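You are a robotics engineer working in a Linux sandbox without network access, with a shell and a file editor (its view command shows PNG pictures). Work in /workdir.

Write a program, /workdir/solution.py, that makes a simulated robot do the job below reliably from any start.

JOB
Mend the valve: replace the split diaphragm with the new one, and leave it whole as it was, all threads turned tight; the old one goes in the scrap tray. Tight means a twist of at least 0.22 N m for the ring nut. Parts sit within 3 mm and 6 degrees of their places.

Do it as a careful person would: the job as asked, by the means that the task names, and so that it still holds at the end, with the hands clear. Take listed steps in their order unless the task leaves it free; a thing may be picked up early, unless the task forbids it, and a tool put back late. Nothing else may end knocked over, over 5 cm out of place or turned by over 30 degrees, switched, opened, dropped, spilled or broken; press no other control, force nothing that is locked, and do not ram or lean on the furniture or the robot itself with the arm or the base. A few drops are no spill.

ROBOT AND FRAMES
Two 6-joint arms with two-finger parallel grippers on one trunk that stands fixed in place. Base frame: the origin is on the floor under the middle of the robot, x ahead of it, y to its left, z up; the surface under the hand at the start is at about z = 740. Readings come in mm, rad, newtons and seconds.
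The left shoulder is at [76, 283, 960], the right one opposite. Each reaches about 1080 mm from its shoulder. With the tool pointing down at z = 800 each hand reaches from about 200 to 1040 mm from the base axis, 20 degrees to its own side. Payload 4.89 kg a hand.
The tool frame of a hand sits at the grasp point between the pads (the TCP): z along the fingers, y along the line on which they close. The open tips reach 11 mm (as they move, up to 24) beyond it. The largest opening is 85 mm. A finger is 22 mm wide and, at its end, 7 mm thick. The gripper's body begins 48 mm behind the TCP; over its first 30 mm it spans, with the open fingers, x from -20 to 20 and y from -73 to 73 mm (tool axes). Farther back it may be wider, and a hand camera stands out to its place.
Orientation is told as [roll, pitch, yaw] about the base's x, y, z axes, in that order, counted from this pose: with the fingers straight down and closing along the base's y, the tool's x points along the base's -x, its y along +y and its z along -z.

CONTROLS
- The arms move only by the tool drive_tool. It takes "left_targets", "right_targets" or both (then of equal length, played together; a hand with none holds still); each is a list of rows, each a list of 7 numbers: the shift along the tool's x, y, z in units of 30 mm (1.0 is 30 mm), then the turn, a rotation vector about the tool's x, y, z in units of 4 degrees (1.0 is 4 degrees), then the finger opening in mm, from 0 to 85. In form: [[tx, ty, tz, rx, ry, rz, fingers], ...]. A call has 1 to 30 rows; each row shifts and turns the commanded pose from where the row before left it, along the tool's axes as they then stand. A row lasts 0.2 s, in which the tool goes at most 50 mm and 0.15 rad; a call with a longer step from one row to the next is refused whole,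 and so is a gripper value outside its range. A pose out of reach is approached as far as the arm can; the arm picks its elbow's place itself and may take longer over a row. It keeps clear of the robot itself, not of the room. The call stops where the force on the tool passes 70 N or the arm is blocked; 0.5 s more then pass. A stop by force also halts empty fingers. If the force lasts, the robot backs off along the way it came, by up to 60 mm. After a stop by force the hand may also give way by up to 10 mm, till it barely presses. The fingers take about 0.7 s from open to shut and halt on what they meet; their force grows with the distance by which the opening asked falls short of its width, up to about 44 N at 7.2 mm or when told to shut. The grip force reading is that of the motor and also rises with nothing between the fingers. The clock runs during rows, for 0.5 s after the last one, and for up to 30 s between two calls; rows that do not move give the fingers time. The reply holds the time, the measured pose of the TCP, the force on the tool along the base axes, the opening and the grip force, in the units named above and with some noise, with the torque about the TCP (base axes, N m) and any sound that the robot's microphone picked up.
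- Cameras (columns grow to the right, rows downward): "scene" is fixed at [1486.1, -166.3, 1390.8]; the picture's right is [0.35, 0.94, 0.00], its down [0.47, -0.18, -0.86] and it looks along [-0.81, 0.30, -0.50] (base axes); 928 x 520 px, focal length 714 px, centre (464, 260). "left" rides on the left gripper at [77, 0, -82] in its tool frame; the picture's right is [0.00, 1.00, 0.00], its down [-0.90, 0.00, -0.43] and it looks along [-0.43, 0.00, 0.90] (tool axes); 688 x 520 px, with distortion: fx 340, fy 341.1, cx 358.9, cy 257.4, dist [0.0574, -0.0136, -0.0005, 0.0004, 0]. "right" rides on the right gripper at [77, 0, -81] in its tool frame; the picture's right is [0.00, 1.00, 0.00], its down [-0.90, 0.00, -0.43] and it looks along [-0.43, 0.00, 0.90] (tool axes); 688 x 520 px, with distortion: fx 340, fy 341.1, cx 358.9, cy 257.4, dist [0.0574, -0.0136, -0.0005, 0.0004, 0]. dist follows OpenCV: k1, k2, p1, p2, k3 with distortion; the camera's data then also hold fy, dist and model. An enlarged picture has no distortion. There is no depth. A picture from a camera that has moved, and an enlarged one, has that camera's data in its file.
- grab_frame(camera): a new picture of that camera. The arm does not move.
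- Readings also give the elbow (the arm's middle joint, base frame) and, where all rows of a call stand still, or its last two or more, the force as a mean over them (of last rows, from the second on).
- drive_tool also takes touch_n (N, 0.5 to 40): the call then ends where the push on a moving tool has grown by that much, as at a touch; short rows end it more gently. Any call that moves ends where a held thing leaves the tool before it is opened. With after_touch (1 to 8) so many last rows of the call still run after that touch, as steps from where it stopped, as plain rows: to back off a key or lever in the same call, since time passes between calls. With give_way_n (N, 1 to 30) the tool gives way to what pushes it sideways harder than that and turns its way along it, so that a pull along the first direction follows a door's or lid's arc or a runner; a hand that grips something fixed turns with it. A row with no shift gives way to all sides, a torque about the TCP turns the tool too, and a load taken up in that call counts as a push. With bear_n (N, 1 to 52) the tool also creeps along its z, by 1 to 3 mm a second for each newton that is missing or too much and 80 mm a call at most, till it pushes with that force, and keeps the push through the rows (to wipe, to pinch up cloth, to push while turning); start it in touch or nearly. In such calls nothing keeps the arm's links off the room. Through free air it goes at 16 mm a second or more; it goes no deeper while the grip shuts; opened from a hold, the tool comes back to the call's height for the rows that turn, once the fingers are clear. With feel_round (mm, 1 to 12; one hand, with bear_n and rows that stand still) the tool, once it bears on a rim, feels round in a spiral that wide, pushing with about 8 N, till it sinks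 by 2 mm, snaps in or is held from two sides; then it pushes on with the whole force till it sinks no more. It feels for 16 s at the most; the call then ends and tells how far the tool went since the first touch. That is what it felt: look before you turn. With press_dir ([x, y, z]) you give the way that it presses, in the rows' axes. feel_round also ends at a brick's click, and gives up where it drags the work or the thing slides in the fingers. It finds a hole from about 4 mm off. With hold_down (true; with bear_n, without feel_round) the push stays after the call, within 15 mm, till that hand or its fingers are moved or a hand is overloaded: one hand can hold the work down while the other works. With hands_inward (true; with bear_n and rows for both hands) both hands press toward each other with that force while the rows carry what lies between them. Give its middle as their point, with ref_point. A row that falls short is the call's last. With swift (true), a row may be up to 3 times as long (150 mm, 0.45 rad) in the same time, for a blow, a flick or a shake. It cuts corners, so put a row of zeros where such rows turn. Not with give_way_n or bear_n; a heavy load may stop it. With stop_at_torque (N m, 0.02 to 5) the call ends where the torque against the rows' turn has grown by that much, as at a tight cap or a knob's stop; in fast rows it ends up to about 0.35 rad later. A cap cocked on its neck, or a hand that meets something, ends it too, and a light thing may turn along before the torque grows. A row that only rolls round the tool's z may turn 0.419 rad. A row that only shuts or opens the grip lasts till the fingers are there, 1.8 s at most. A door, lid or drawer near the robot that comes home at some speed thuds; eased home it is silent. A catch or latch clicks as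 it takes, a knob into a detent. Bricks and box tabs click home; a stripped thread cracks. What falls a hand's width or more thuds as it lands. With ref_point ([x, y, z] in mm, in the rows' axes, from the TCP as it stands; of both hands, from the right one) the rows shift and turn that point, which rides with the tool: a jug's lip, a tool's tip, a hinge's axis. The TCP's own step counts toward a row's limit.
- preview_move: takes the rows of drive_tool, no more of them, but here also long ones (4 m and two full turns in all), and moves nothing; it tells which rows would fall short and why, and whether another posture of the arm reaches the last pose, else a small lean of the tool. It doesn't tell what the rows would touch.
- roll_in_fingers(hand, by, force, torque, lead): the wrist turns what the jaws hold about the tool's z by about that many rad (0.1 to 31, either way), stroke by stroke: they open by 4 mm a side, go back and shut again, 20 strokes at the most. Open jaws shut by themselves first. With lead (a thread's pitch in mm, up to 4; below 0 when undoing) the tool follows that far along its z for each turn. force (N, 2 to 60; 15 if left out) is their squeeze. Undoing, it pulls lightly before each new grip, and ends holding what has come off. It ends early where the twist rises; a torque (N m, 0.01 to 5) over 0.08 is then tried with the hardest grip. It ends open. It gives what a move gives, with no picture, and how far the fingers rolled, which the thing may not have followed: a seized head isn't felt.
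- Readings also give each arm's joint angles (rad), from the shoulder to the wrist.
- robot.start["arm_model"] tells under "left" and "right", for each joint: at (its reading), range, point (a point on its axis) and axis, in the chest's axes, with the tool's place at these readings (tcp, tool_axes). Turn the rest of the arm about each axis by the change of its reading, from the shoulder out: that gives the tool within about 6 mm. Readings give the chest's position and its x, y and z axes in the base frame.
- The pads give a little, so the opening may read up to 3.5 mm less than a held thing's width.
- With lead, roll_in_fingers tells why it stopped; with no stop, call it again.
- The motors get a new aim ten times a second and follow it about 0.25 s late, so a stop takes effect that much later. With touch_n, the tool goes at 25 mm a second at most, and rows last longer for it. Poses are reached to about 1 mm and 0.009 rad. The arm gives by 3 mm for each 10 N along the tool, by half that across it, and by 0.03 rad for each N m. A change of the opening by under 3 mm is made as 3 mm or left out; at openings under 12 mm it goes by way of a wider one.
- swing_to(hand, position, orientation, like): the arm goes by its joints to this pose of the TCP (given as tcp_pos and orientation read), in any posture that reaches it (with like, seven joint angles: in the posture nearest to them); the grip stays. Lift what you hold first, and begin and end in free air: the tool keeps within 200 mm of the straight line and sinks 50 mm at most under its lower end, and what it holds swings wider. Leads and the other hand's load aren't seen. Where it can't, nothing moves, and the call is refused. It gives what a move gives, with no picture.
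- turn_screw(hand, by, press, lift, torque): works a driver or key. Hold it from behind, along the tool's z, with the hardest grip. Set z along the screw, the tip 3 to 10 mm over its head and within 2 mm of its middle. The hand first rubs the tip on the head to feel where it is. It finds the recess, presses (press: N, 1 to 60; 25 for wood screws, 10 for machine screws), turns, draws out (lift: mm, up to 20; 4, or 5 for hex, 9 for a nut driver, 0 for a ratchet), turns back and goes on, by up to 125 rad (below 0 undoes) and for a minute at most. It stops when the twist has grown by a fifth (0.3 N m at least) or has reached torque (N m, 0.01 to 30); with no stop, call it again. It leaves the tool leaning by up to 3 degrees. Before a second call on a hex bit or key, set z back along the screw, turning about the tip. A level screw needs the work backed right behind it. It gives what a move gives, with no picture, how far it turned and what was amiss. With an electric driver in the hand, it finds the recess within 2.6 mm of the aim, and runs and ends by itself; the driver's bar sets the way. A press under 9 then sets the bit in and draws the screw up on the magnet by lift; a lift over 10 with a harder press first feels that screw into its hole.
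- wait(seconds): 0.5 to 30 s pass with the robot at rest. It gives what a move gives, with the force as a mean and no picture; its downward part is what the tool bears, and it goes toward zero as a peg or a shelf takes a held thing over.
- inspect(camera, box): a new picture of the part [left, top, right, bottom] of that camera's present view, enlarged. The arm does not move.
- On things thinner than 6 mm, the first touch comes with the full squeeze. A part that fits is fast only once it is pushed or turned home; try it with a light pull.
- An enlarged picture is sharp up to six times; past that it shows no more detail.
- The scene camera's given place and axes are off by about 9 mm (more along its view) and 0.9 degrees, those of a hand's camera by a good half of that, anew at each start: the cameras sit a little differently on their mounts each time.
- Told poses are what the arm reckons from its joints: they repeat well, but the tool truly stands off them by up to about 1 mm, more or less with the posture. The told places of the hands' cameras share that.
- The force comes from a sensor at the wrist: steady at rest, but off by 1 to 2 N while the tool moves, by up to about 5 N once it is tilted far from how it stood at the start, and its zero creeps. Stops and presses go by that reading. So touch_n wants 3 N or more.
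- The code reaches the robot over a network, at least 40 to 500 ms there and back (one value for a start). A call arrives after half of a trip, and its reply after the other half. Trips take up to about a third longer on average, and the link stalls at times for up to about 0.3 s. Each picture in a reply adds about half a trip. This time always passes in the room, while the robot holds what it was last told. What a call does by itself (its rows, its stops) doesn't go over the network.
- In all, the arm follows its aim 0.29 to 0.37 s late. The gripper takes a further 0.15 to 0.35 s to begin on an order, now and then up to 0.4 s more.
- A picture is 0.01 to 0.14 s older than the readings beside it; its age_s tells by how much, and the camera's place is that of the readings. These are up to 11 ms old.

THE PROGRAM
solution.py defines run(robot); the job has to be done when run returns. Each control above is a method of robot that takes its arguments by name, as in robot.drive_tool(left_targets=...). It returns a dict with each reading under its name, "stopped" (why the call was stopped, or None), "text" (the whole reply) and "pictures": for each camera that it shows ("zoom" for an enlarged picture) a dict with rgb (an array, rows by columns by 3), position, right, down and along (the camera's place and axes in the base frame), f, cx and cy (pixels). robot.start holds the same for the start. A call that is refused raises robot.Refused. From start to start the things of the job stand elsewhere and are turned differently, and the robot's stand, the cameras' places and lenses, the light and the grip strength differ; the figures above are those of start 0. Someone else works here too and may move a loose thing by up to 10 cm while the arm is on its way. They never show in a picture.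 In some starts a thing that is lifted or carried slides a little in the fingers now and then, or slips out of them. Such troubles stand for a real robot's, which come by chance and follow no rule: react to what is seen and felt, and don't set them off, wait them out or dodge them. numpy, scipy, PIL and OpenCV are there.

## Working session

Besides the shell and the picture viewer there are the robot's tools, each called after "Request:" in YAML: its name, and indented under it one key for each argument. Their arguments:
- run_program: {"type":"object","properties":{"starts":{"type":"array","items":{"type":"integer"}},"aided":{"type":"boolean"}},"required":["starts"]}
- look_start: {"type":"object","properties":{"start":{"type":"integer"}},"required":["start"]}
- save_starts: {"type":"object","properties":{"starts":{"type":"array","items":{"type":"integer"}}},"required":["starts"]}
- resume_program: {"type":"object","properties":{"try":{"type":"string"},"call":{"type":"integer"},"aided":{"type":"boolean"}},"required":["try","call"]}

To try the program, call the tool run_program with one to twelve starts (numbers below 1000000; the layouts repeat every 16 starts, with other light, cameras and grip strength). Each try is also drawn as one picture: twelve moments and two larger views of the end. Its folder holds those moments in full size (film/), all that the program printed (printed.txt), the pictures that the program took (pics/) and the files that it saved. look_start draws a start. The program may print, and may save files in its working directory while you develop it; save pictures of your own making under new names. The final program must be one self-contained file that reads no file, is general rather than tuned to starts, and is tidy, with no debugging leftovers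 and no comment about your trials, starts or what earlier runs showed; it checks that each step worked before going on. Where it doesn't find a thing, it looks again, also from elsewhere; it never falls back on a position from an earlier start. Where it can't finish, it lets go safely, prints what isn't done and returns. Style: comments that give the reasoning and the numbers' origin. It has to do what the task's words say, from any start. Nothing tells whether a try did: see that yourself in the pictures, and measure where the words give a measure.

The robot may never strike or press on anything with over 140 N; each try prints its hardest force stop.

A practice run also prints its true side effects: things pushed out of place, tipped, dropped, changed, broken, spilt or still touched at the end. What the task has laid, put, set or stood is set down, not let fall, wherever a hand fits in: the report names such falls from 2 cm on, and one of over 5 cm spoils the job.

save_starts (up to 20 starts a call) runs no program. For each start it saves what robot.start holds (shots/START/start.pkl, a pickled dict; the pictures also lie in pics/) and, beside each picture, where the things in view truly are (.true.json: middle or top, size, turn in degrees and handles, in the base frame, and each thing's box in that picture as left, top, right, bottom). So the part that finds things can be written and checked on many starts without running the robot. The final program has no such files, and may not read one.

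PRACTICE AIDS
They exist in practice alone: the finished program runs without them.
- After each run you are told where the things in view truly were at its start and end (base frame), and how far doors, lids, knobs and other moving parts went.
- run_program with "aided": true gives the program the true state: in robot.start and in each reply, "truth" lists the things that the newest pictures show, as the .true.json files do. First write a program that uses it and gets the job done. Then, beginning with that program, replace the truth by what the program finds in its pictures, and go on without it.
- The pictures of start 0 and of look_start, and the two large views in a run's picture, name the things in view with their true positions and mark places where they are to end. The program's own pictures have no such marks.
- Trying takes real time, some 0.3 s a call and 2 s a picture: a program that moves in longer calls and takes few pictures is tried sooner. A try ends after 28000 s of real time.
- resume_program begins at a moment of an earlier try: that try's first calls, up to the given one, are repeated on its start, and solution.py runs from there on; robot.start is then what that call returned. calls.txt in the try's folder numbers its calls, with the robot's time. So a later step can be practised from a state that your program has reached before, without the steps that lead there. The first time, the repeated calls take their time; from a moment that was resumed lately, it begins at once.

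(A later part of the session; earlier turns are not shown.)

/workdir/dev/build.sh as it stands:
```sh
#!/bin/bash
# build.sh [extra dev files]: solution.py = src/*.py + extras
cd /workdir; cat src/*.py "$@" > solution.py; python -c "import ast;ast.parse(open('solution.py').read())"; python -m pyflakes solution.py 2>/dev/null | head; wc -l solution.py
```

```bash
cd /workdir && cat src/40_bench.py
```

```text
# ---------- Planning on the bench ----------

class Part:
    """seat: height of its foot over the table when it is on the valve. band: the cylinder that the fingers take,
    as (from, to, diameter). tips: how far over its foot the fingertips come, so that they clear what it sits on.
    lying: its tilt when it lies on its side. rights: a tilt from which it surely drops back onto its foot, a third
    of its tipping angle. area: how much of its paint shows from above (mm2). Tilts are in degrees."""

    def __init__(self, name, shape, seat, band, tips, lying, rights, area):
        self.name, self.shape, self.seat, self.band, self.tips = name, shape, seat, band, tips
        self.lying, self.rights, self.area = lying, rights, area
        self.width = band[2]
        self.widths = self.width - 4, self.width + 2  # the pads give by up to 3.5 mm
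        self.body = None  # where it was last seen or put; None while that isn't known
        self.lead = None  # where to start looking for it
        self.set_down = True  # False from when it is lifted till the hand lets it go, and so after a fall


# opening: of the fingers on their way in. last_lean: the lean at which the part is set down again.
# widths: between which the fingers come to rest if they have it.
Grip = namedtuple("Grip", "pose opening last_lean widths")

VALVE_HEIGHT = 115  # of the cap's top over the table; this and the heights below are measured from pictures
NECK_FOOT = 42
SLIDE = 15  # room left under a carried part, which may slide down in the fingers
YAWS = np.radians([0, -30, 30, -60, 60, -90, 90, -120, 120, -150, 150, -180])
LEANS = np.radians(np.arange(-45, 56, 5))  # beyond these the camera or the box opposite it meets the table


def around(angle):
    """An angle and those half a turn and a whole turn from it; the wrist's range decides between them."""
    return sorted(angle + np.pi * np.arange(-2, 3), key=abs)[:3]


class Bench:
    """What is known of the things on the table, and the grips, places and paths that follow from it."""

    def __init__(self, links):
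        self.links = links
        self.table = 740.0  # as the task tells it, until the hand has felt the valve's height
        self.outline = np.zeros((0, 1, 2))
        self.wall = np.inf  # the y of the wall against which the table stands
        self.base, self.tray, self.leaflet = base_sketch(), tray_sketch(), leaflet_sketch()
        self.old = Part("split diaphragm", OLD_DIAPHRAGM, 48, (4, 19.4, 13.8), 11.5, 120, 22, 650)
        self.new = Part("new diaphragm", NEW_DIAPHRAGM, 48, (4, 19.4, 13.8), 11.5, 120, 22, 650)
        self.plunger = Part("plunger", PLUNGER, 67.5, (0, 26.4, 14), 4, 90, 8, 250)
        self.tube = Part("guide tube", TUBE, 52, (10, 47.4, 20.6), 16, 103, 11, 1100)
        self.nut = Part("ring nut", NUT, 46, (0, 19, 52.6), 2, 90, 22, 1900)
        self.coil = Part("coil", COIL, 65, (0, 36, 37.6), 8, 90, 15, 650)
        self.cap = Part("cap", CAP, 101, (0, 12.7, 27.8), 2, 90, 21, 600)
        self.order = [self.new, self.plunger, self.tube, self.nut, self.coil, self.cap]  # as on the leaflet
        self.parts = [self.old, *self.order]
        self.stack = [self.old, *self.order[1:]]  # what sits on the valve, from the bottom up
        self.clutter = []  # places where something stood that no part accounts for

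    def on_axis(self, height):
        return np.array([*self.base.place[:2], self.table + height])

    def set_valve(self, place, table):
        self.table = table
        self.base.place = np.array([*place[:2], table])
        for part in self.stack:
            part.body = Body(part.shape, self.on_axis(part.seat))

    def bodies(self, skip=None):
        known = [part.body for part in self.parts if part.body is not None and part is not skip]
        return [Body(NECK, self.on_axis(NECK_FOOT)), *known]

    def things(self, skip=None):
        """All that stands on the table, each with how unsure its place is (mm)."""
        things = [(thing, 0) for thing in self.bodies(skip) + self.base.boxes() + self.clutter]
        for sketch, doubt in ((self.tray, 1), (self.leaflet, 4)):
            things += [(box, doubt) for box in sketch.boxes()] if sketch.place is not None else []
        return things

    def near(self, point, skip):
        """The things that may hide something at this point."""
        return [thing for thing, _ in self.things(skip) if thing.distance(point) < 60 and thing not in self.clutter]

    def inside_table(self, place):
        return cv2.pointPolygonTest(self.outline, (float(place[0]), float(place[1])), True)

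    def vantages(self, start):
        """Places to look down on the table from: the start, and then others ever farther off. They are 190 mm apart,
        half of what the hand's camera takes in, so that what one view hides behind something the next one shows."""
        places = [place for place in grid(start, 600, 190) if self.inside_table(place) > 110]
        return [start, *sorted(places, key=lambda place: np.linalg.norm(place - start[:2]))[1:]]

    def stands(self, part):
        return part.body is not None and part.body.tilt < 0.1 and abs(part.body.foot[2] - self.table) < 2

    def seated(self, part, body, loose=0.0):
        """Whether the body is at the part's place, or up to loose mm over it; with about half the task's tolerance."""
        x, y, z = body.foot - self.on_axis(part.seat)
        return np.hypot(x, y) < 2 and -1.8 < z < 1.5 + loose and body.tilt < 0.07

    def in_tray(self, part):
        if part.body is None or self.tray.place is None:
            return False
        x, y, z = (part.body.middle - self.tray.place) @ turn(self.tray.yaw * UP)
        return abs(x) < 42 and abs(y) < 30 and z < 20

    def relief(self, centre, radius, skip):
        """A function that gives the height of whatever is topmost under points near the centre."""
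        cell = 1.5
        size = int(2 * radius / cell) + 1
        heights = np.full((size, size), self.table, np.float32)

        def cells(points):
            return tuple(np.clip((points[..., i] - centre[i] + radius) / cell, 0, size - 1).astype(int) for i in (0, 1))

        for thing, _ in self.things(skip):
            gap = thing.distance(np.array([*centre[:2], thing.middle[2]]))
            if thing not in self.clutter and gap < 20 + 1.5 * radius:
                points = thing.surface(1)
                points = points[np.abs(points[:, :2] - centre[:2]).max(axis=1) < radius]
                np.maximum.at(heights, cells(points), points[:, 2])
        return lambda points: heights[cells(points)]

    def clear(self, poses, points, things, room):
        """Whether the arm reaches these poses with its links and these points of the tool frame clear of things."""
        for pose in poses:
            links = self.links.points(pose)
            if links is None or links[:, 1].max() > self.wall - Links.RADIUS - 45:
                return False
            girth = Links.RADIUS + room + 20 * abs(pose[4])  # a leaning wrist turns its corners outward
            world = pose[:3] + points @ tool_axes(pose).T
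            world = world[np.argsort(world[:, 2])]
            if world[0, 2] < self.table + room or world[:, 1].max() > self.wall - 50:
                return False
            for thing, doubt in things:
                low = world[:np.searchsorted(world[:, 2], thing.top + room + doubt)]
                if len(low) and thing.distance(low).min() < room + doubt:
                    return False
                low = links[links[:, 2] < thing.top + girth]  # heights are well known, the rest needs a margin
                if len(low) and thing.distance(low).min() < girth + room + doubt + 14:
                    return False
        return True

    def route(self, start, goal, opening, load):
        """Up, over and down, as low as there is room, since a part that slips then has the least way to fall."""
        points, things = hand_points(opening), self.things()
        if load is not None:
            points = np.vstack([points, load.surface(5), load.surface(5) + [0, 0, SLIDE]])

        def lifted(pose, level):
            pose = raised(pose, level - pose[2])
            while pose[2] > self.table and not self.links.reaches(raised(pose, 3)):
                pose = raised(pose, -5)
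            return pose

        # If the straight way is barred, go round by a point nearer to the robot or farther to its right.
        detours = [[]] + [[(start + goal) / 2 + [x, y, 0, 0, 0]] for x, y in ((-120, 0), (0, -120), (-150, -200))]
        for detour in detours:
            for level in max(start[2], goal[2]) + np.arange(0, 220, 8):
                path = [lifted(pose, level) for pose in (start, *detour, goal)]
                poses = sum((steps_between(a, b, 12, 0.12) for a, b in zip(path, path[1:])), [])
                if (self.clear(poses, points, things, 8)
                        and self.clear(steps_between(path[-1], goal, 12, 1), points, things, 1)):
                    return [*path, goal]
        raise Setback("the hand has no free way there")

    def viewpoints(self, target, heights, count, skip):
        """Up to count poses from which the camera sees the target past everything else, from well apart."""
        things = self.things()
        hiding = [thing for thing, _ in self.things(skip) if isinstance(thing, Box) or thing.distance(target) > 12]

        def sees(pose):
            sight = np.linspace(target, pose[:3] + tool_axes(pose) @ CAMERA, 40)[4:]
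            return (self.links.reaches(raised(pose, 10)) and self.clear([pose], hand_points(85), things, 12)
                    and all(thing.distance(sight).min() > 3 for thing in hiding))

        options = []
        for yaw in YAWS:
            poses = (make_pose(target + [-back * np.cos(yaw), -back * np.sin(yaw), height], yaw)
                     for back in (0, 40, 80, 120) for height in heights)
            options += islice(filter(sees, poses), 1)
        chosen = []

        def merit(pose):
            apart = min([np.pi / 2] + [abs(wrapped(pose[3] - other[3])) for other in chosen])
            return apart - 0.1 * abs(pose[3]) - 0.003 * np.linalg.norm(pose[:3] - target)

        for _ in range(min(count, len(options))):
            chosen.append(max(options, key=merit))
        return chosen

    def can_descend(self, pose, opening):
        """Whether the open hand gets down to this pose from over the part's top."""
        return (self.links.reaches(raised(pose, 65))
                and self.clear([raised(pose, up) for up in (0, 8, 16, 26, 40)], hand_points(opening), self.things(), 1))

    def can_grip(self, part, pose, opening):
        """Whether the hand gets to this pose, and then shuts on the part's band alone."""
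        return self.clear([pose], hand_points(part.width + 3), self.things(), 0.8) and self.can_descend(pose, opening)

    def straight_grip(self, part):
        """A grip in which the tool's z runs along the part's axis, or None."""
        body = part.body
        heading = np.arctan2(body.axis[1], body.axis[0])
        if body.tilt < 0.06:
            angles = [(yaw, 0) for yaw in YAWS]
        else:
            angles = [(yaw, body.tilt * np.cos(yaw - heading)) for yaw in around(heading) if body.tilt < 0.7]
        for opening in (part.width + 14, part.width + 7):
            for yaw, lean in angles:
                pose = make_pose(body.at(part.tips + tip_reach(part.width)), yaw, lean)
                if self.can_grip(part, pose, opening):
                    return Grip(pose, opening, 0.0, part.widths)
        return None

    def slanted_grip(self, part):
        """A grip for a part that lies or is hard to get at, or None.
        The hand takes it leaning one way and puts it down leaning the other, which turns it by up to 100 degrees.
        Best is to stand it up; else to lay it on its side for a second go; else just to move it into the open."""
        body = part.body
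        aims = [(0, 0), (part.rights / 2, 0.3), (part.rights, 0.6), (2 * part.rights, 1.5), (part.lying, 3)]
        options = []
        for yaw in YAWS if np.sin(body.tilt) < 0.06 else around(np.arctan2(body.axis[1], body.axis[0])):
            tilt = np.arctan2(body.axis[:2] @ [np.cos(yaw), np.sin(yaw)], body.axis[2])
            turns = [(wrapped(side * np.radians(aim) - tilt), cost) for aim, cost in aims for side in {-1, 1}]
            options += [(cost + max(abs(lean), abs(lean + by)) + 0.02 * abs(yaw), yaw, lean, lean + by)
                        for by, cost in {*turns, (0, 6)} for lean in LEANS if LEANS[0] <= lean + by <= LEANS[-1]]
        for _, yaw, lean, last_lean in sorted(options):
            for pose in self.pad_places(part, yaw, lean, last_lean):
                for opening in (2 * part.shape.radius + 14, part.width + 7):
                    if self.can_grip(part, pose, opening):
                        return Grip(pose, opening, last_lean, part.widths)
        return None

    def loose_grip(self, part):
        """Where the band can't be had, the fingers take the part any way that there is room for, by its ends or
        askew, only to move it into the open. It may swivel between them till its slimmest side lies against them."""
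        body, others = part.body, self.things(part)
        surface, slimmest = body.surface(3), round(min(part.width, part.shape.height))
        heading = np.arctan2(body.axis[1], body.axis[0])
        yaws = sorted(np.radians(np.arange(-180, 181, 15)), key=lambda yaw: abs(np.sin(2 * (yaw - heading))))
        for lean, yaw in product(sorted(LEANS[::3], key=abs), yaws):
            axes = tool_axes(make_pose(UP, yaw, lean))
            across = (surface - body.middle) @ axes[:, 1]
            opening = int(np.ptp(across)) + 8
            for depth, aside in product((10, 6, 3), (0, -7, 7)):  # of its middle within the pads
                offset = [aside, -(across.max() + across.min()) / 2, tip_reach(slimmest) - depth]
                pose = make_pose(body.middle - axes @ offset, yaw, lean)
                if self.clear([pose], hand_points(slimmest), others, 0.8) and self.can_descend(pose, opening):
                    return Grip(pose, opening, lean, (2, opening))
        return None

    def pad_places(self, part, yaw, lean, last_lean):
        """A few poses in which the pads cover enough of the part's band, miss its flange and stay off the table,
        both as they take it and as they put it down."""
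        axes, last_axes = tool_axes(make_pose(UP, yaw, lean)), tool_axes(make_pose(UP, yaw, last_lean))
        tip, hand = tip_reach(part.width), hand_points(part.width)
        middle = part.body.at(sum(part.band[:2]) / 2)
        load = part.body.moved(axes.T, -middle @ axes)
        offsets = np.insert(grid(np.array([0, tip - 8]), 22, 1.5), 1, 0, axis=1)  # of the band's middle from the TCP
        surface = load.surface(3)

        def between_pads(points, margin):
            x, _, z = (offsets[:, None] + points).T
            return ((np.abs(x) < 11 + margin) & (z < tip + margin) & (z > tip - 37)).sum(axis=0)

        covered = between_pads([load.at(h) for h in np.arange(part.band[0] + 0.5, part.band[1])], 0)
        caught = between_pads(surface[np.abs(surface[:, 1]) > part.width / 2 + 1], 1.5)
        gap = np.minimum(middle[2] - offsets @ axes[2] + (hand @ axes[2]).min() - self.table,
                         (hand @ last_axes[2]).min() - offsets @ last_axes[2] - (surface @ last_axes[2]).min())
        merit = ((covered >= 7) & (caught == 0) & (gap > 1.3)) * (np.minimum(covered, 14) + 1.5 * np.minimum(gap, 4))
        poses = []
        while merit.max() > 0 and len(poses) < 5:
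            best = offsets[merit.argmax()]
            poses.append(make_pose(middle - axes @ best, yaw, lean))
            merit[np.linalg.norm(offsets - best, axis=1) < 3] = 0
        return poses

    def resting_pose(self, load, spots, lean, yaw, opening):
        """A pose in which the held body rests on one of the spots, with room to let go; and that spot.
        The hand turns little, unless the body will lie: it is easiest to stand up if it points at the robot."""
        things, surface, to_robot = self.things(), load.surface(3), unit((self.links.shoulder - self.base.place)[:2])
        yaws = sorted(YAWS, key=lambda other: 0.2 * abs(other - yaw)
                      - (tool_axes(make_pose(UP, other, lean)) @ load.axis)[:2] @ to_robot)
        for spot in spots:
            for other in yaws:
                axes = tool_axes(make_pose(UP, other, lean))
                pose = make_pose(spot - [*(axes @ load.middle)[:2], (surface @ axes[2]).min()], other, lean)
                if self.clear([raised(pose, up) for up in (7, 20, 40, 70)], hand_points(opening), things, 7):
                    return pose, spot
        raise Setback("there is no free place to put it down")

    def free_spots(self, part, gap, spare):
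        """Places on the table beside the valve, the nearest first: across its pipes a part is soonest over level
        ground, where it wouldn't roll far if it fell. They are at least gap mm from everything, well away from the
        leaflet and the table's edge, and spare mm within the reach of the upright hand."""
        near = self.base.place + turn(self.base.yaw * UP) @ [-40, -120, 0]
        spots = level_grid(near, 450, 10)
        spots = spots[np.linalg.norm(spots - part.lead, axis=1) > 50]  # it is being moved since that place didn't do
        for thing, doubt in self.things():
            spots = spots[thing.distance(spots + 3 * UP) > part.shape.radius + gap + 10 * doubt]
        for spot in spots[np.argsort(np.linalg.norm(spots - near, axis=1))]:
            beyond = make_pose(spot + spare * unit(spot - self.links.shoulder) * [1, 1, 0] + 100 * UP)
            if self.inside_table(spot) > 130 and self.links.reaches(beyond):
                yield spot
```

```bash
cd /workdir && sed -n 1,330p src/50_job.py
```

```text
# ---------- The job ----------

class Eyes:
    """Takes the pictures, and keeps each camera's error and how it renders the table."""

    def __init__(self, robot, arm):
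        self.robot, self.arm = robot, arm
        self.mounts = {"scene": np.zeros(6), arm.side: np.zeros(6)}
        self.table_colours = {}
        self.first = View(robot.start["pictures"][arm.side], np.zeros(6)), arm.place, arm.axes

    def view(self, camera, picture):
        view = View(picture, self.mounts[camera], self.table_colours.get(camera))
        hand = finger_boxes(self.arm.width, self.arm.place, self.arm.axes)
        hand += [Box(box.middle - box.half, box.middle + box.half, self.arm.place, self.arm.axes)
                 for box in HAND_BOXES[:None if camera == "scene" else 1]]
        view.usable &= 1 - view.covered_by(hand)
        links = self.arm.links.points(self.arm.pose)
        if camera == "scene" and links is not None:
            for point in links:
                cv2.circle(view.usable, np.rint(view.project(point)).astype(int), int(55 * view.scale(point)), 0, -1)
        return view

    def wide(self, camera):
        return self.view(camera, self.robot.grab_frame(camera=camera)["pictures"][camera])

    def close(self, point, radius):
        """An enlarged picture from the hand, of what lies within radius of the point."""
        view, place, axes = self.first
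        view.correct(self.mounts[self.arm.side])
        point = place + axes @ ((point - self.arm.place) @ self.arm.axes)  # the camera rides with the tool
        half = max(radius * view.scale(point), 45)  # six times is as sharp as it gets
        size = np.array(view.usable.shape[::-1])
        middle = np.clip(view.project(point), 20, size - 20)
        box = [int(v) for v in (*np.maximum(middle - half, 0), *np.minimum(middle + half, size))]
        return self.view(self.arm.side, self.robot.inspect(camera=self.arm.side, box=box)["pictures"]["zoom"])

    def learn_table(self, camera, view, centre):
        """Most of what lies within a hand's length or two of the centre is bare table."""
        view.table_colour = self.table_colours[camera] = view.colour_at(level_grid(centre, 200, 10))

    def calibrate(self, views, foot):
        """The fixed stack, seen from all round, gives both its place and the hand camera's error: the one stays
        while the other turns with the wrist. Returns the place of its foot."""
        def level(points):
            return np.full(points.shape[:-1], foot[2])

        for view in views:
            view.correct(np.zeros(6))
        seen = [search(STACK, [view], grid(foot, 22, 1), [UP], level, 2, 1)[0].foot[:2] for view in views]
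        rates = np.vstack([np.hstack([np.eye(2), -view.axes[:2, :2]]) for view in views])
        start = np.linalg.lstsq(rates, np.concatenate(seen), rcond=None)[0]
        foot, mount = np.array([*start[:2], foot[2]]), np.array([*start[2:], 0, 0, 0, 0])
        spreads = [20, 20, 5, 5, 5, 0.01, 0.01, 0.01]  # the task gives about 5 mm and half a degree for the camera
        for reach in (3, 3, 2, 2, 1.5, 1.5, 1, 1, 0.7, 0.5, 0.3, 0.3, 0.3):
            for view in views:
                view.correct(mount)
            equations = [edge_equations(view, Body(STACK, foot), (), reach) for view in views]
            step = solve_step(equations, [0, 1, *range(6, 12)], reach, spreads, np.r_[0, 0, mount])
            foot, mount = foot + [*step[:2], 0], mount + step[2:]
        if min(votes.mean() for _, _, votes in equations) < 0.4:
            raise Setback("the pictures of the valve don't agree")
        self.mounts[self.arm.side] = mount
        return foot


THREAD_PITCH = 2.0  # the nut rises 6 mm in the three turns that free it
THREAD_RISE = 6.3  # where it sits before its thread takes
SNAP = 32  # N: the cap snaps on and off at about 20, and push fits need 30 at the most
TIGHT = 0.3  # N m: the 0.22 asked, and the scatter of a mean of the wrist's readings; the fingers slip from 0.45 on


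class Job:
    """Each step looks first, acts, and looks again; what comes next always follows from what was last seen."""

    def __init__(self, robot):
        self.robot, self.arm = robot, Arm(robot, "left")  # the valve stands beyond the right arm's reach
        self.eyes, self.bench = Eyes(robot, self.arm), Bench(self.arm.links)
        self.ready = self.checked = False  # whether the first survey and the last look are done
        self.shaken = False  # whether a falling part may have hit the valve
        self.unsure = []  # loose parts that a fall or a bump may have moved
        self.missing = None  # the part that the last search didn't find
        self.nut_tight = True
        self.holding = self.grip = None  # the part in the fingers, and how they have it
        self.setbacks = Counter()

    # Moving and looking

    def go(self, goal):
        self.arm.move(*self.bench.route(self.arm.pose, goal, round(self.arm.opening or self.arm.width), self.arm.load))

    def views_of(self, point, radius, count, skip=None):
        """Enlarged pictures of a place from up to count sides."""
        poses = self.bench.viewpoints(point, np.array([25, 45, 75, 110]) + radius, count, skip)
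        if poses and self.arm.opening < 85:
            self.arm.set_fingers(85)
        views = []
        for pose in sorted(poses, key=lambda pose: abs(pose[3] - self.arm.pose[3])):
            self.go(pose)
            views.append(self.eyes.close(point, radius))
        return views

    def overview(self, point):
        """The hand camera's whole picture from high over a place, or None if the hand can't get there."""
        for pose in self.bench.viewpoints(np.array([*point[:2], self.bench.table + 120]), (130, 100, 70), 1, None):
            if self.arm.opening < 85:
                self.arm.set_fingers(85)
            self.go(pose)
            view = self.eyes.wide(self.arm.side)
            if self.ready:
                self.take_in(view)
            return view
        return None

    def take_in(self, view):
        """The hand's camera sees the larger things better than the scene camera does, and other parts of the table."""
        self.bench.leaflet.sharpen(view)
        self.bench.tray.sharpen(view)
        self.trace_table(view)

    def survey(self, view=None):
        """Someone may have moved the leaflet or the tray, by up to 100 mm."""
        bench, view = self.bench, view or self.eyes.wide("scene")
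        if bench.leaflet.place is None:
            bench.leaflet.watch(view, level_grid(bench.base.place + [0, 150, 0], 300, 100), 72, 3)
        else:
            bench.leaflet.watch(view, level_grid(bench.leaflet.place, 100, 100), 72, 3)
        red = view.patches("red", bench.table + 12, 8000)[:3]
        bench.tray.watch(view, [np.array([*place[:2], bench.table]) for place in red], 45, 2)

    # Getting ready

    def spot_valve(self, view):
        """The foot of the stack in a wide picture, or None. Its drawings on the leaflet have the wrong size."""
        foot = self.bench.table + self.bench.nut.seat
        guesses = [search(STACK, [view], grid(place, 30, 2.5), [UP], lambda p: np.full(p.shape[:-1], foot), 2.5, 1)[0]
                   for place in view.patches("yellow", foot + 37, 700)[:6]]
        matches = [Match(guess, [view], (), (5, 5, 1), 0.01) for guess in guesses]
        best = max((match for match in matches if match.likely), key=lambda match: match.score, default=None)
        return best and np.array([*best.body.foot[:2], foot])

    def first_sight(self):
        """A camera and a wide picture of it that shows the valve, with the foot of its stack: from the scene
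        camera, or else from the hand as it passes high over the table."""
        front = np.array([700, 80, self.bench.table])  # the middle of what the left hand reaches
        for camera, place in (("scene", None), ("scene", (480, 60)), ("left", (680, 60)), ("left", (640, 220))):
            if place:
                self.arm.move(make_pose((*place, self.bench.table + 330)))
            view = self.eyes.wide(camera)
            self.eyes.learn_table(camera, view, front)
            foot = self.spot_valve(view)
            if foot is not None:
                return camera, view, foot
        raise Setback("the valve is nowhere to be seen")

    def trace_table(self, view):
        """Adds what the picture shows of the table to its outline; the things on it join what they cut apart."""
        bench = self.bench
        view.expect([])
        bare = cv2.morphologyEx(np.uint8(view.paint("table") > 0.4), cv2.MORPH_OPEN, np.ones((7, 7)))
        view.expect(thing for thing, _ in bench.things())
        labels = cv2.connectedComponents(bare | cv2.dilate(view.known, np.ones((15, 15))))[1] * bare
        pixels = np.argwhere(labels == np.bincount(labels[bare > 0]).argmax())[:, ::-1]
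        corners = view.cast(cv2.convexHull(np.int32(pixels)), bench.table)[..., :2]
        bench.outline = cv2.convexHull(np.float32(np.vstack([corners, bench.outline])))

    def measure_valve(self, foot):
        """Finds the valve's axis to a few tenths of a millimetre, and with it the hand camera's error."""
        bench, arm, eyes = self.bench, self.arm, self.eyes

        # Turns of the wrist fix the camera sideways; a higher, oblique view fixes its depth and its tilt.
        bench.set_valve(foot, bench.table)
        views, cap_top = [], bench.on_axis(VALVE_HEIGHT)
        stations = ((-45, -20, 95), 0), ((0, 0, 45), -90), ((0, 0, 45), 150), ((0, 0, 45), 75), ((0, 0, 40), 0)
        for offset, yaw in stations:
            self.go(make_pose(cap_top + offset, np.radians(yaw)))
            views.append(eyes.close(bench.on_axis(85), 52))
        foot = eyes.calibrate(views, foot)

        # The shut fingertips feel the cap's top, which gives every height; the pictures alone can't.
        arm.set_fingers(0)
        arm.move(make_pose((*foot[:2], cap_top[2] + tip_reach(0) + 12)))
        touched = arm.touch_down(raised(arm.pose, -26), 3, row=1)
        table = arm.place[2] - tip_reach(0) - VALVE_HEIGHT
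        arm.move(raised(arm.pose, 25))
        if not touched:
            raise Setback("the fingers didn't find the valve's cap")
        bench.set_valve(eyes.calibrate(views, np.array([*foot[:2], table + bench.nut.seat])), table)

    def get_ready(self):
        """From afar to near: the valve, and then all that stands round it."""
        bench, eyes, side = self.bench, self.eyes, self.arm.side
        camera, view, foot = self.first_sight()
        bench.set_valve(foot, bench.table)
        self.survey(view)
        above = self.overview(foot - [40, 0, 0])
        if above is None:
            raise Setback("the hand can't get over the valve")
        eyes.learn_table(side, above, bench.base.place - [0, 100, 0])
        foot = self.spot_valve(above)
        if foot is None:
            raise Setback("the hand's camera doesn't show the valve")
        self.measure_valve(foot)

        # The scene camera is turned till it shows the valve where it is now known to be. The first picture, in
        # which the arm hid least, then gives the table, the leaflet and the tray anew.
        seen, known = self.spot_valve(view), bench.on_axis(bench.nut.seat)
        if camera == "scene" and seen is not None:
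            eyes.mounts[camera][3:] += np.cross(*(unit((place - view.eye) @ view.axes) for place in (seen, known)))
        view.correct(eyes.mounts[camera])
        above.correct(eyes.mounts[side])
        bench.leaflet.place = bench.tray.place = None
        self.survey(view)
        self.trace_table(view)
        bench.wall = bench.outline[..., 1].max()
        bench.base.yaw = bench.base.best(above, bench.base.place, 1, bench.base.yaws, 2)[2]
        self.take_in(above)
        blue = [p for p in view.patches("blue", bench.table + 10, bench.new.area) if bench.inside_table(p) > 15]
        bench.new.lead = blue[0] if blue else bench.base.place
        self.ready = True

    # Finding parts

    def note(self, part, body):
        """Keeps a seen pose, made exact where the part can only be standing straight."""
        if part is self.bench.coil and body.axis[2] < 0:  # its two ends are alike
            body = Body.about(body.shape, body.middle, -body.axis)
        if body.tilt < 0.06:
            body = Body.about(body.shape, body.middle, UP)
        part.body, part.lead = body, body.middle

    def lose(self, part):
        if part in self.bench.stack:
            self.bench.stack.remove(part)
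        part.body = None

    def confirm(self, part, count=2):
        """Whether the part shows where it is thought to be. If not, it counts as lost."""
        bench, body = self.bench, part.body
        part.lead = body.middle
        views = self.views_of(body.middle, max(part.shape.radius, part.shape.height / 2) + 14, count, part)
        # Off the valve it may be the other way up, which hardly shows in the outline of some parts.
        guesses = [body] if part in bench.stack else [body, Body.about(body.shape, body.middle, -body.axis)]
        others, lies = bench.near(body.middle, part), np.sin(body.tilt) > 0.5
        rises = 0, 3, -3, 7  # it may have caught on a rim, or be the nut on top of its thread
        matches = [best_beside(guess, views, others) if lies else best_along(guess, UP, rises, views, others, 1.5)
                   for guess in guesses if views]
        match = max(matches, key=lambda match: match.score, default=None)
        if not (match and match.good):
            self.lose(part)
        elif part not in bench.stack:
            self.note(part, match.body)
        elif not bench.seated(part, match.body, THREAD_RISE + 1 if part is bench.nut else 0):
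            self.lose(part)
        elif part is bench.nut:
            part.body = Body(NUT, [*bench.base.place[:2], match.body.foot[2]])
        return part.body is not None

    def leads(self, part):
        """Places that are worth a close look: patches of the part's paint and where it was last; then the valve
        and the tray, on which a patch doesn't stand out; then patches anywhere else on the table."""
        bench = self.bench
        for index, vantage in enumerate(bench.vantages(part.lead)):
            view = self.overview(vantage)
            if view:
                view.expect(thing for thing, _ in bench.things())
                for paint in {"black", "yellow"} if part is bench.coil else part.shape.paints[:1]:
                    patches = view.patches(paint, bench.table + 12, part.area)
                    yield from [place for place in patches if bench.inside_table(place) > 15][:3]
            if index == 0:
                yield part.lead
                yield bench.base.place
                axes = turn(bench.base.yaw * UP)
                yield from (bench.base.place + axes @ [x, y, 0] for x in (-55, 0, 55) for y in (-42, 42))
                if bench.tray.place is not None:
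                    yield from (bench.tray.place + turn(bench.tray.yaw * UP) @ [x, 0, 0] for x in (-25, 25))

    def examine(self, part, place):
        """The part's best match within 36 mm of a place, whichever way up it is and whatever it rests on."""
        bench, size = self.bench, max(part.shape.radius, part.shape.height / 2)
        point = np.array([*place[:2], min(bench.relief(place, 5, part)(place[:2]), bench.table + 85) + 12])
        views = self.views_of(point, 36 + size, 3, part)
        if not views:
            return None
        for other in bench.parts:  # in falling, it may have knocked a neighbour aside
            if other not in bench.stack and other.body is not None and np.linalg.norm(other.body.middle - point) < 45:
                if not Match(other.body, views, bench.near(point, other), (1, 1, 1), 0.03).good:
                    self.lose(other)
        ground, others = bench.relief(place, 50 + 1.5 * size, part), bench.near(point, part)
        for view in views:
            view.expect(others)
        tilts = (0, 20, 45, 70, part.lying, 135, 160, 180)
        matches = [best_match(part.shape, views, grid(place, 36, 2.5), directions(tilts), ground, others)]
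        if np.linalg.norm(place[:2] - bench.base.place[:2]) < 36:
            seat = Body(part.shape, bench.on_axis(part.seat))
            matches.append(best_along(seat, UP, (0, 3, 6, 9), views, others, 1.5))
        return max(matches, key=lambda match: match.score)

    def find(self, part):
        """Leaves the part's pose freshly measured, from two sides at least: one picture alone would confuse
        its height with its distance."""
        if part.body is not None and self.confirm(part):
            return
        self.survey()
        tried = []
        for place in self.leads(part):
            if all(np.linalg.norm(place[:2] - other[:2]) > 15 for other in tried):
                tried.append(place)
                match = self.examine(part, place)
                if match and match.likely:
                    lead, part.body = part.lead, match.body
                    if self.confirm(part):
                        self.missing = None
                        return
                    part.lead = lead
        self.missing = part
        raise Setback(f"the {part.name} is nowhere to be seen")

    def gauge_load(self):
        """Measures how far the held part has slid in the fingers."""
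        part, arm, body = self.holding, self.arm, self.arm.held()
        view = self.eyes.close(body.middle + 6 * arm.axes[:, 2], max(part.shape.radius, part.shape.height / 2) + 18)
        slides = np.arange(-3, part.shape.height - part.tips, 3)
        match = best_along(body, arm.axes[:, 2], slides, [view], self.bench.near(body.middle, part), 0.3)
        if match.support > 0.4:
            arm.load = arm.load.moved(np.eye(3), UP * ((match.body.middle - body.middle) @ arm.axes[:, 2]))

    # Handling parts
```

```bash
cd /workdir && sed -n 331,640p src/50_job.py
```

```text
    def take_hold(self, part, grip):
        arm, pose, opening = self.arm, grip.pose, grip.opening
        over = raised(pose, np.clip(part.body.top + 8 - pose[2] + tip_reach(opening), 15, 50))
        wide_open = hand_points(round(arm.opening or arm.width)), self.bench.things(), 2
        self.go(raised(over, next((up for up in (8, 30, 60) if self.bench.clear([raised(over, up)], *wide_open)), 90)))
        arm.set_fingers(opening)
        arm.move(over)
        arm.settle(over)
        if arm.touch_down(pose, 5, row=2.5) and arm.place[2] > pose[2] + 2:
            arm.move(over)
            raise Setback(f"the fingers met something on their way down to the {part.name}")
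        arm.set_fingers(0)
        if not grip.widths[0] < arm.width < grip.widths[1]:
            arm.set_fingers(opening)
            arm.move(over)
            raise Setback(f"the fingers didn't shut on the {part.name}")

    def pick(self, part, grip):
        """Takes the part and lifts it loose."""
        arm, bench = self.arm, self.bench
        self.take_hold(part, grip)
        load = part.body.moved(arm.axes.T, -arm.place @ arm.axes)
        load = load.moved(np.eye(3), [0, -load.at(sum(part.band[:2]) / 2)[1], 0])  # the fingers centre it
        if part is bench.nut and bench.seated(part, part.body, THREAD_RISE - 3):
            self.nut_tight = False
            if not any("still held" in arm.roll(by=-31, lead=-THREAD_PITCH) for _ in range(4)):
                raise Setback("the ring nut doesn't come off")
        self.lose(part)
        self.holding, self.grip, arm.load, part.set_down = part, grip, load, False
        force = SNAP if part is bench.cap else 10  # all other parts are loose
        if arm.feel_to(raised(arm.pose, 3 + GIVE * force), force):
            raise Setback(f"the {part.name} is caught on something")

    def carry(self, goal):
        """Lifts first. If the fingers have closed in meanwhile, the part has slid to a narrower place and hangs low."""
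        arm = self.arm
        arm.move(self.bench.route(arm.pose, goal, round(arm.width), arm.load)[0])
        if arm.width < self.grip.widths[0]:
            self.gauge_load()
        self.go(goal)

    def let_go(self, opening):
        arm, part = self.arm, self.holding
        body, self.holding = arm.held(), None
        part.lead, part.set_down = body.middle, True
        arm.set_fingers(opening)
        arm.move(raised(arm.pose, np.clip(body.top + 15 - arm.place[2] + tip_reach(opening), 20, 60)))

    def still_free(self, spot):
        """Whether a last look shows the place as it was planned with: bare table, or the tray's middle."""
        bench, part = self.bench, self.holding
        if part is bench.old:
            view = self.eyes.wide(self.arm.side)
            self.survey()
            bench.tray.sharpen(view)
            return np.linalg.norm(spot[:2] - bench.tray.place[:2]) < 2.5
        view = self.eyes.close(spot, part.shape.radius + 30)
        view.usable &= 1 - view.covered_by(self.arm.held().moved(np.eye(3), -down * UP) for down in (-3, 5, SLIDE))
        pixels = view.project(level_grid(spot, part.shape.radius + 15, 2))
        foreign = (view.paint("table")[view.index(pixels)] < 0.1) & view.shows(pixels)
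        if foreign.sum() * 4 < 100:  # mm2; the plunger's top, the smallest thing here, has 150
            return True
        bench.clutter.append(Box((-20, -20, 0), (20, 20, 30), view.cast(pixels[foreign].mean(axis=0), spot[2])))
        return False

    def put_away(self, lean=0.0):
        """Sets the held part down: the old diaphragm in the tray, any other on the nearest free place."""
        arm, bench, part = self.arm, self.bench, self.holding
        upright = (tool_axes(make_pose(UP, 0, lean)) @ arm.load.axis)[2] > 0.998
        opening = round(max(arm.width, 0 if upright else 2 * part.shape.radius)) + 14
        for _ in range(4):
            if part is bench.old:
                spots = [bench.tray.place + 4 * UP]
            else:
                # A part that is left lying needs room for a slanted hand, whose wrist is 170 mm farther out.
                spots = bench.free_spots(part, 36, 60) if upright else bench.free_spots(part, 80, 180)
            pose, spot = bench.resting_pose(arm.load, spots, lean, arm.pose[3], opening)
            self.carry(raised(pose, 65))
            if self.still_free(spot):
                break
        else:
            raise Setback(f"there is no free place for the {part.name}")
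        arm.move(raised(arm.pose, spot[2] + SLIDE + 8 - arm.held().surface(3)[:, 2].min()))
        arm.touch_down(raised(pose, -6), 3)
        middle = arm.held().middle
        self.let_go(opening)
        if upright:
            part.body = Body(part.shape, [*middle[:2], spot[2]])
            self.confirm(part, 1)

    # The steps

    def clear_away(self, part, again=False):
        """Brings a part from the valve, or from wherever it has got to, to where it can wait."""
        bench = self.bench
        if not again:
            self.find(part)
            if self.put_by(part):
                return
        self.survey()
        if part is bench.old and bench.tray.place is None:
            self.look_for_tray()
        grip = bench.straight_grip(part) or bench.slanted_grip(part) or bench.loose_grip(part)
        if grip is None:
            if part is bench.old and bench.in_tray(part):
                part.set_down = True  # it fell where it belongs, and no hand fits in
                return
            raise Setback(f"there is no room to take hold of the {part.name}")
        self.pick(part, grip)
        self.put_away(grip.last_lean)

    def look_for_tray(self):
        """Where the scene camera doesn't show the tray, the hand's camera goes over the table."""
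        for vantage in self.bench.vantages(self.bench.base.place):
            view = self.overview(vantage)
            if view:
                self.survey(view)
            if self.bench.tray.place is not None:
                return
        raise Setback("the scrap tray is nowhere to be seen")

    def fit(self, part):
        """Puts the next part onto the valve."""
        arm, bench = self.arm, self.bench
        self.find(part)
        self.survey()
        grip = bench.straight_grip(part)
        if grip is None:
            return self.clear_away(part, again=True)
        self.pick(part, grip)
        seat = bench.on_axis(part.seat + (THREAD_RISE if part is bench.nut else 0))
        homes = (make_pose(seat - tool_axes(make_pose(UP, yaw)) @ arm.load.foot, yaw) for yaw in YAWS)
        hand = hand_points(grip.opening)
        home = next((pose for pose in homes if bench.clear([pose], hand, bench.things(), 0.5)), None)
        if home is None:
            raise Setback("there is no room for the hand at the valve")
        top = max(body.top for body in bench.bodies() if np.linalg.norm(body.foot[:2] - seat[:2]) < 5)
        over = raised(home, top - seat[2] + SLIDE + 4)
        self.carry(over)
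        arm.settle(over)
        if not self.push_home(home, seat):
            arm.move(over)
            raise Setback(f"the {part.name} doesn't go home")
        self.let_go(grip.opening)
        part.body = Body(part.shape, seat)
        bench.stack.append(part)
        if not self.confirm(part):
            raise Setback(f"the {part.name} doesn't sit as it should")

    def push_home(self, home, seat):
        """Every fit has a chamfer of 1.5 mm, along which a firm push guides the part; the cap has to snap on.
        Where the hand stops short, a picture tells whether the part has slid in the fingers or is caught on a rim."""
        arm, snaps = self.arm, self.holding is self.bench.cap
        force = SNAP if snaps else 10
        for _ in range(3):
            deep = raised(home, -6 - GIVE * force)
            arm.touch_down(deep, force, row=2)
            if arm.held().foot[2] > seat[2] + 1:
                self.gauge_load()
            if arm.held().foot[2] < seat[2] + 1.3:
                if not snaps:
                    return True
                fast = arm.feel_to(raised(arm.pose, 8), 4, row=0.8)  # a light pull tells whether it has snapped on
                arm.touch_down(deep, force, row=2)
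                if fast:
                    return True
            arm.feel_round()
            home = make_pose((*arm.place[:2], home[2]), home[3])
        return False

    def grip_nut(self):
        grip = self.bench.straight_grip(self.bench.nut)
        if grip is None:
            raise Setback("there is no room to turn the ring nut")
        self.take_hold(self.bench.nut, grip)
        return grip

    def leave_nut(self, grip):
        self.arm.set_fingers(grip.opening)
        self.arm.move(raised(self.arm.pose, 25))

    def tighten(self, nut):
        """The twist also rises when the nut is cocked on its thread, so it has to end as low as it stood at first.
        The quick strokes may end on a mere peak of the twist, so slow steps finish the work and measure it."""
        arm, bench = self.arm, self.bench
        self.survey()
        grip = self.grip_nut()
        twisted = any("torque asked" in arm.roll(by=31, lead=THREAD_PITCH, torque=TIGHT) for _ in range(3))
        self.leave_nut(grip)
        nut.body = Body(NUT, bench.on_axis(nut.seat))
        if not (self.confirm(nut) and bench.seated(nut, nut.body)):
            if twisted:
                self.lose(nut)  # it comes off again and starts afresh
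            raise Setback("the ring nut hasn't run down its thread")
        zero = arm.twist
        grip = self.grip_nut()
        self.nut_tight = arm.turn_on(TIGHT, zero)
        self.leave_nut(grip)
        if not self.nut_tight:
            raise Setback("the ring nut isn't tight yet")

    def check_stack(self):
        """A falling part may have knocked the topmost one off the valve, and then the one under that."""
        self.shaken = not self.confirm(self.bench.stack[-1])

    def check_scrap(self):
        """A last look at the old diaphragm and the tray, either of which may have been moved meanwhile."""
        self.survey()
        self.find(self.bench.old)
        self.checked = True

    def put_by(self, part):
        return part.set_down and self.bench.in_tray(part) if part is self.bench.old else self.bench.stands(part)

    def next_step(self):
        bench, stack = self.bench, self.bench.stack
        stripping = bench.old in stack
        due = bench.order[len(stack)] if not stripping and len(stack) < len(bench.order) else None
        if not self.ready:
            return self.get_ready,
        # A part that wasn't found may lie under another, so the next search for it waits till it is needed.
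        lost = [part for part in bench.parts if part.body is None and part is not self.missing]
        if lost:
            return self.find, lost[0]
        if self.unsure:
            return self.confirm, self.unsure.pop(), 1
        astray = [part for part in bench.parts if part not in (*stack, due, self.missing) and not self.put_by(part)]
        if astray:
            return self.clear_away, max(astray, key=lambda part: part.body.middle[2])
        if self.shaken and stack:
            return self.check_stack,
        if stripping:  # nothing more comes off while something that is needed afterwards is missing
            return (self.find, self.missing) if self.missing else (self.clear_away, stack[-1])
        if bench.nut in stack and not self.nut_tight:
            return self.tighten, bench.nut
        if due:
            return self.fit, due
        if not self.checked:
            return self.check_scrap,
        return None

    def recover(self, setback):
        """Leaves the hand empty and off the work."""
        arm, part = self.arm, self.holding
        self.unsure = [other for other in self.bench.parts if other.body is not None and other not in self.bench.stack]
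        if isinstance(setback, Slipped):
            self.holding, self.shaken = None, True
            part.lead = arm.place
            self.robot.wait(seconds=3)  # till it has come to rest
        elif part:
            try:
                self.put_away(arm.pose[4])
            except Slipped as slipped:
                return self.recover(slipped)
            except Setback:
                arm.touch_down(raised(arm.pose, -150), 3)
                self.let_go(arm.width + 14)
        arm.drive(steps_between(arm.pose, raised(arm.pose, 30), 10, 1))

    def work(self):
        """Twelve moves and the nut make the job; the limits leave room for several mishaps."""
        for _ in range(150):
            step = self.next_step()
            if step is None:
                return
            try:
                step[0](*step[1:])
            except (Setback, self.robot.Refused) as setback:
                slipped = isinstance(setback, Slipped)
                what = f"the {self.holding.name} slipped out of the fingers" if slipped else str(setback)
                print(f"Setback: {what}.")
                self.recover(setback)
                self.setbacks[what] += 1
                if self.setbacks[what] > (6 if slipped else 3):
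                    return

    def undone(self):
        bench = self.bench
        if not self.ready:
            return ["the valve hasn't been touched"]
        left = [f"the {part.name} isn't on the valve" for part in bench.order if part not in bench.stack]
        left += [] if bench.in_tray(bench.old) else ["the split diaphragm isn't in the scrap tray"]
        return left + ([] if self.nut_tight else ["the ring nut isn't tight"])

    def withdraw(self):
        if self.ready:
            self.go(make_pose(self.bench.base.place + [-220, -80, 290]))


def run(robot):
    job, idle = Job(robot), Arm(robot, "right")
    try:
        idle.move(make_pose((450, -450, max(idle.place[2], 1050))))  # out of the left arm's way and the camera's view
        job.work()
        job.withdraw()
    except (Setback, robot.Refused) as trouble:
        print(f"Stopped: {trouble}.")
    undone = job.undone()
    print("Not done: " + "; ".join(undone) + "." if undone else "The valve is mended.")
```

```bash
cd /workdir && dev/build.sh && python dev/lint.py; grep -n "truth\|open(\|hooks" solution.py | head; md5sum solution.py; free -m
```

```text
1709 solution.py
unused: []
7c32c93d278bd28fb800811960d90467  solution.py
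               total        used        free      shared  buff/cache   available
Mem:            3984         369        3558          13         307        3615
Swap:              0           0           0
```

Request:
run_program:
  starts: [2000,2001,2002,2003,2004,2005,2006,2007]

```text
start 2000: the program ran to its end; ended at 1153 s after 418 calls; force stops 0; side effects: none; picture: runs/031_start2000/film.png
truly, at the start (base frame, mm): new diaphragm middle [781.0, 290.0, 754.0], turned -101.0 degrees; solenoid coil middle [900.0, 130.0, 823.0], turned 0.0 degrees; ring nut middle [900.0, 130.0, 795.0], turned 0.0 degrees; retaining cap middle [900.0, 130.0, 848.0], turned 0.0 degrees; scrap tray top [675.0, -6.0, 744.0], turned 141.0 degrees; scrap tray middle [675.0, -6.0, 751.0], turned 141.0 degrees; leaflet middle [879.0, 459.0, 873.0], turned 1.0 degrees
truly, at the end (base frame, mm): plunger middle [901.0, 129.0, 822.0], turned 0.0 degrees; guide tube middle [900.0, 129.0, 821.0], turned 0.0 degrees; solenoid coil middle [900.0, 129.0, 823.0], turned 0.0 degrees; ring nut middle [900.0, 130.0, 795.0], turned 137.0 degrees; retaining cap middle [901.0, 129.0, 848.0], turned 0.0 degrees; split diaphragm middle [675.0, -7.0, 757.0], turned 0.0 degrees; scrap tray top [675.0, -6.0, 744.0], turned 141.0 degrees; scrap tray middle [675.0, -6.0, 751.0], turned 141.0 degrees
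The valve is mended.

start 2001: the program ran to its end; ended at 1049 s after 389 calls; force stops 0; side effects: none; picture: runs/031_start2001/film.png
truly, at the start (base frame, mm): new diaphragm middle [774.0, 30.0, 754.0], turned 36.0 degrees; solenoid coil middle [900.0, 130.0, 823.0], turned 0.0 degrees; ring nut middle [900.0, 130.0, 795.0], turned 0.0 degrees; retaining cap middle [900.0, 130.0, 848.0], turned 0.0 degrees; scrap tray top [671.0, 138.0, 744.0], turned -31.0 degrees; leaflet middle [778.0, 407.0, 873.0], turned 3.0 degrees; scrap tray middle [671.0, 138.0, 751.0], turned -31.0 degrees
truly, at the end (base frame, mm): new diaphragm middle [900.0, 130.0, 801.0], turned 36.0 degrees; guide tube middle [900.0, 129.0, 821.0], turned 0.0 degrees; solenoid coil middle [900.0, 129.0, 823.0], turned 0.0 degrees; ring nut middle [900.0, 130.0, 795.0], turned 104.0 degrees; retaining cap middle [900.0, 129.0, 848.0], turned 0.0 degrees; split diaphragm middle [668.0, 137.0, 757.0], turned 0.0 degrees; scrap tray top [671.0, 138.0, 744.0], turned -31.0 degrees; scrap tray middle [671.0, 138.0, 751.0], turned -31.0 degrees; leaflet middle [778.0, 407.0, 873.0], turned 3.0 degrees
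The valve is mended.

start 2002: the program ran to its end; ended at 1156 s after 417 calls; force stops 0; side effects: none; picture: runs/031_start2002/film.png
truly, at the start (base frame, mm): new diaphragm middle [788.0, 167.0, 754.0], turned -152.0 degrees; solenoid coil middle [900.0, 130.0, 823.0], turned 0.0 degrees; ring nut middle [900.0, 130.0, 795.0], turned 0.0 degrees; retaining cap middle [900.0, 130.0, 848.0], turned 0.0 degrees; scrap tray top [689.0, 69.0, 744.0], turned 24.0 degrees; scrap tray middle [689.0, 69.0, 751.0], turned 24.0 degrees
truly, at the end (base frame, mm): new diaphragm middle [900.0, 129.0, 801.0], turned -152.0 degrees; plunger middle [900.0, 129.0, 822.0], turned 1.0 degrees; guide tube middle [901.0, 129.0, 821.0], turned 0.0 degrees; solenoid coil middle [900.0, 130.0, 823.0], turned -4.0 degrees; ring nut middle [900.0, 130.0, 795.0], turned 107.0 degrees; retaining cap middle [901.0, 129.0, 848.0], turned 1.0 degrees; split diaphragm middle [689.0, 69.0, 757.0], turned 0.0 degrees; scrap tray top [689.0, 69.0, 744.0], turned 24.0 degrees; scrap tray middle [689.0, 69.0, 751.0], turned 24.0 degrees; leaflet middle [905.0, 321.0, 873.0], turned 5.0 degrees
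The valve is mended.

start 2003: the program ran to its end; ended at 1468 s after 467 calls; force stops 0; side effects: none; picture: runs/031_start2003/film.png
truly, at the start (base frame, mm): new diaphragm middle [643.0, 191.0, 754.0], turned 145.0 degrees; solenoid coil middle [850.0, 180.0, 823.0], turned 0.0 degrees; ring nut middle [850.0, 180.0, 795.0], turned 0.0 degrees; retaining cap middle [850.0, 180.0, 848.0], turned 0.0 degrees; scrap tray top [549.0, 75.0, 744.0], turned -35.0 degrees; leaflet middle [728.0, 418.0, 873.0], turned -2.0 degrees; scrap tray middle [549.0, 75.0, 751.0], turned -35.0 degrees
truly, at the end (base frame, mm): solenoid coil middle [850.0, 179.0, 823.0], turned 0.0 degrees; ring nut middle [850.0, 180.0, 795.0], turned 109.0 degrees; retaining cap middle [850.0, 179.0, 848.0], turned 0.0 degrees; split diaphragm middle [550.0, 74.0, 757.0], turned 0.0 degrees; scrap tray top [549.0, 75.0, 744.0], turned -35.0 degrees; scrap tray middle [549.0, 75.0, 751.0], turned -35.0 degrees; leaflet middle [728.0, 418.0, 873.0], turned -2.0 degrees
The valve is mended.

start 2004: the program ran to its end; ended at 1220 s after 413 calls; force stops 0; side effects: none; picture: runs/031_start2004/film.png
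truly, at the start (base frame, mm): new diaphragm middle [988.0, 112.0, 754.0], turned -112.0 degrees; solenoid coil middle [850.0, 180.0, 823.0], turned 0.0 degrees; ring nut middle [850.0, 180.0, 795.0], turned 0.0 degrees; retaining cap middle [850.0, 180.0, 848.0], turned 0.0 degrees; scrap tray top [743.0, 61.0, 744.0], turned -105.0 degrees; leaflet middle [808.0, 430.0, 873.0], turned 13.0 degrees; scrap tray middle [743.0, 61.0, 751.0], turned -105.0 degrees
truly, at the end (base frame, mm): plunger middle [850.0, 180.0, 822.0], turned 0.0 degrees; guide tube middle [850.0, 180.0, 821.0], turned 0.0 degrees; solenoid coil middle [850.0, 180.0, 823.0], turned -1.0 degrees; ring nut middle [850.0, 180.0, 795.0], turned 109.0 degrees; retaining cap middle [850.0, 180.0, 848.0], turned 0.0 degrees; split diaphragm middle [742.0, 61.0, 757.0], turned -1.0 degrees; scrap tray top [743.0, 61.0, 744.0], turned -105.0 degrees; scrap tray middle [743.0, 61.0, 751.0], turned -105.0 degrees; leaflet middle [808.0, 430.0, 873.0], turned 13.0 degrees
The valve is mended.

start 2005: the program ran to its end; ended at 1121 s after 407 calls; force stops 0; side effects: none; picture: runs/031_start2005/film.png
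truly, at the start (base frame, mm): new diaphragm middle [787.0, 41.0, 754.0], turned -38.0 degrees; solenoid coil middle [900.0, 130.0, 823.0], turned 0.0 degrees; ring nut middle [900.0, 130.0, 795.0], turned 0.0 degrees; retaining cap middle [900.0, 130.0, 848.0], turned 0.0 degrees; scrap tray top [646.0, 101.0, 744.0], turned 106.0 degrees; scrap tray middle [646.0, 101.0, 751.0], turned 106.0 degrees
truly, at the end (base frame, mm): solenoid coil middle [900.0, 130.0, 823.0], turned 0.0 degrees; ring nut middle [900.0, 130.0, 795.0], turned 101.0 degrees; retaining cap middle [900.0, 130.0, 848.0], turned 0.0 degrees; split diaphragm middle [645.0, 101.0, 757.0], turned 0.0 degrees; scrap tray top [646.0, 101.0, 744.0], turned 106.0 degrees; scrap tray middle [646.0, 101.0, 751.0], turned 106.0 degrees
The valve is mended.

start 2006: the program ran to its end; ended at 1347 s after 451 calls; force stops 0; side effects: none; picture: runs/031_start2006/film.png
truly, at the start (base frame, mm): new diaphragm middle [689.0, 137.0, 754.0], turned 13.0 degrees; solenoid coil middle [900.0, 130.0, 823.0], turned 0.0 degrees; ring nut middle [900.0, 130.0, 795.0], turned 0.0 degrees; retaining cap middle [900.0, 130.0, 848.0], turned 0.0 degrees; scrap tray top [679.0, 9.0, 744.0], turned 106.0 degrees; leaflet middle [797.0, 386.0, 873.0], turned 21.0 degrees; scrap tray middle [679.0, 9.0, 751.0], turned 106.0 degrees
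truly, at the end (base frame, mm): new diaphragm middle [901.0, 130.0, 801.0], turned 14.0 degrees; guide tube middle [900.0, 130.0, 821.0], turned -3.0 degrees; solenoid coil middle [900.0, 131.0, 823.0], turned 0.0 degrees; ring nut middle [900.0, 130.0, 795.0], turned 103.0 degrees; retaining cap middle [900.0, 130.0, 848.0], turned 1.0 degrees; split diaphragm middle [678.0, 9.0, 757.0], turned 0.0 degrees; scrap tray top [679.0, 9.0, 744.0], turned 106.0 degrees; scrap tray middle [679.0, 9.0, 751.0], turned 106.0 degrees; leaflet middle [797.0, 386.0, 873.0], turned 21.0 degrees
Setback: the plunger slipped out of the fingers.
The valve is mended.

start 2007: the program ran to its end; ended at 1083 s after 401 calls; force stops 0; side effects: none; picture: runs/031_start2007/film.png
truly, at the start (base frame, mm): new diaphragm middle [736.0, 102.0, 754.0], turned 10.0 degrees; solenoid coil middle [850.0, 130.0, 823.0], turned 0.0 degrees; ring nut middle [850.0, 130.0, 795.0], turned 0.0 degrees; retaining cap middle [850.0, 130.0, 848.0], turned 0.0 degrees; scrap tray top [605.0, -26.0, 744.0], turned 9.0 degrees; leaflet middle [846.0, 347.0, 873.0], turned 12.0 degrees; scrap tray middle [605.0, -26.0, 751.0], turned 9.0 degrees
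truly, at the end (base frame, mm): guide tube middle [850.0, 129.0, 821.0], turned 0.0 degrees; solenoid coil middle [850.0, 129.0, 823.0], turned 4.0 degrees; ring nut middle [850.0, 130.0, 795.0], turned 108.0 degrees; retaining cap middle [850.0, 129.0, 848.0], turned 1.0 degrees; split diaphragm middle [603.0, -27.0, 757.0], turned 0.0 degrees; scrap tray top [604.0, -27.0, 744.0], turned 9.0 degrees; scrap tray middle [604.0, -27.0, 751.0], turned 9.0 degrees; leaflet middle [846.0, 347.0, 873.0], turned 12.0 degrees
The valve is mended.
```

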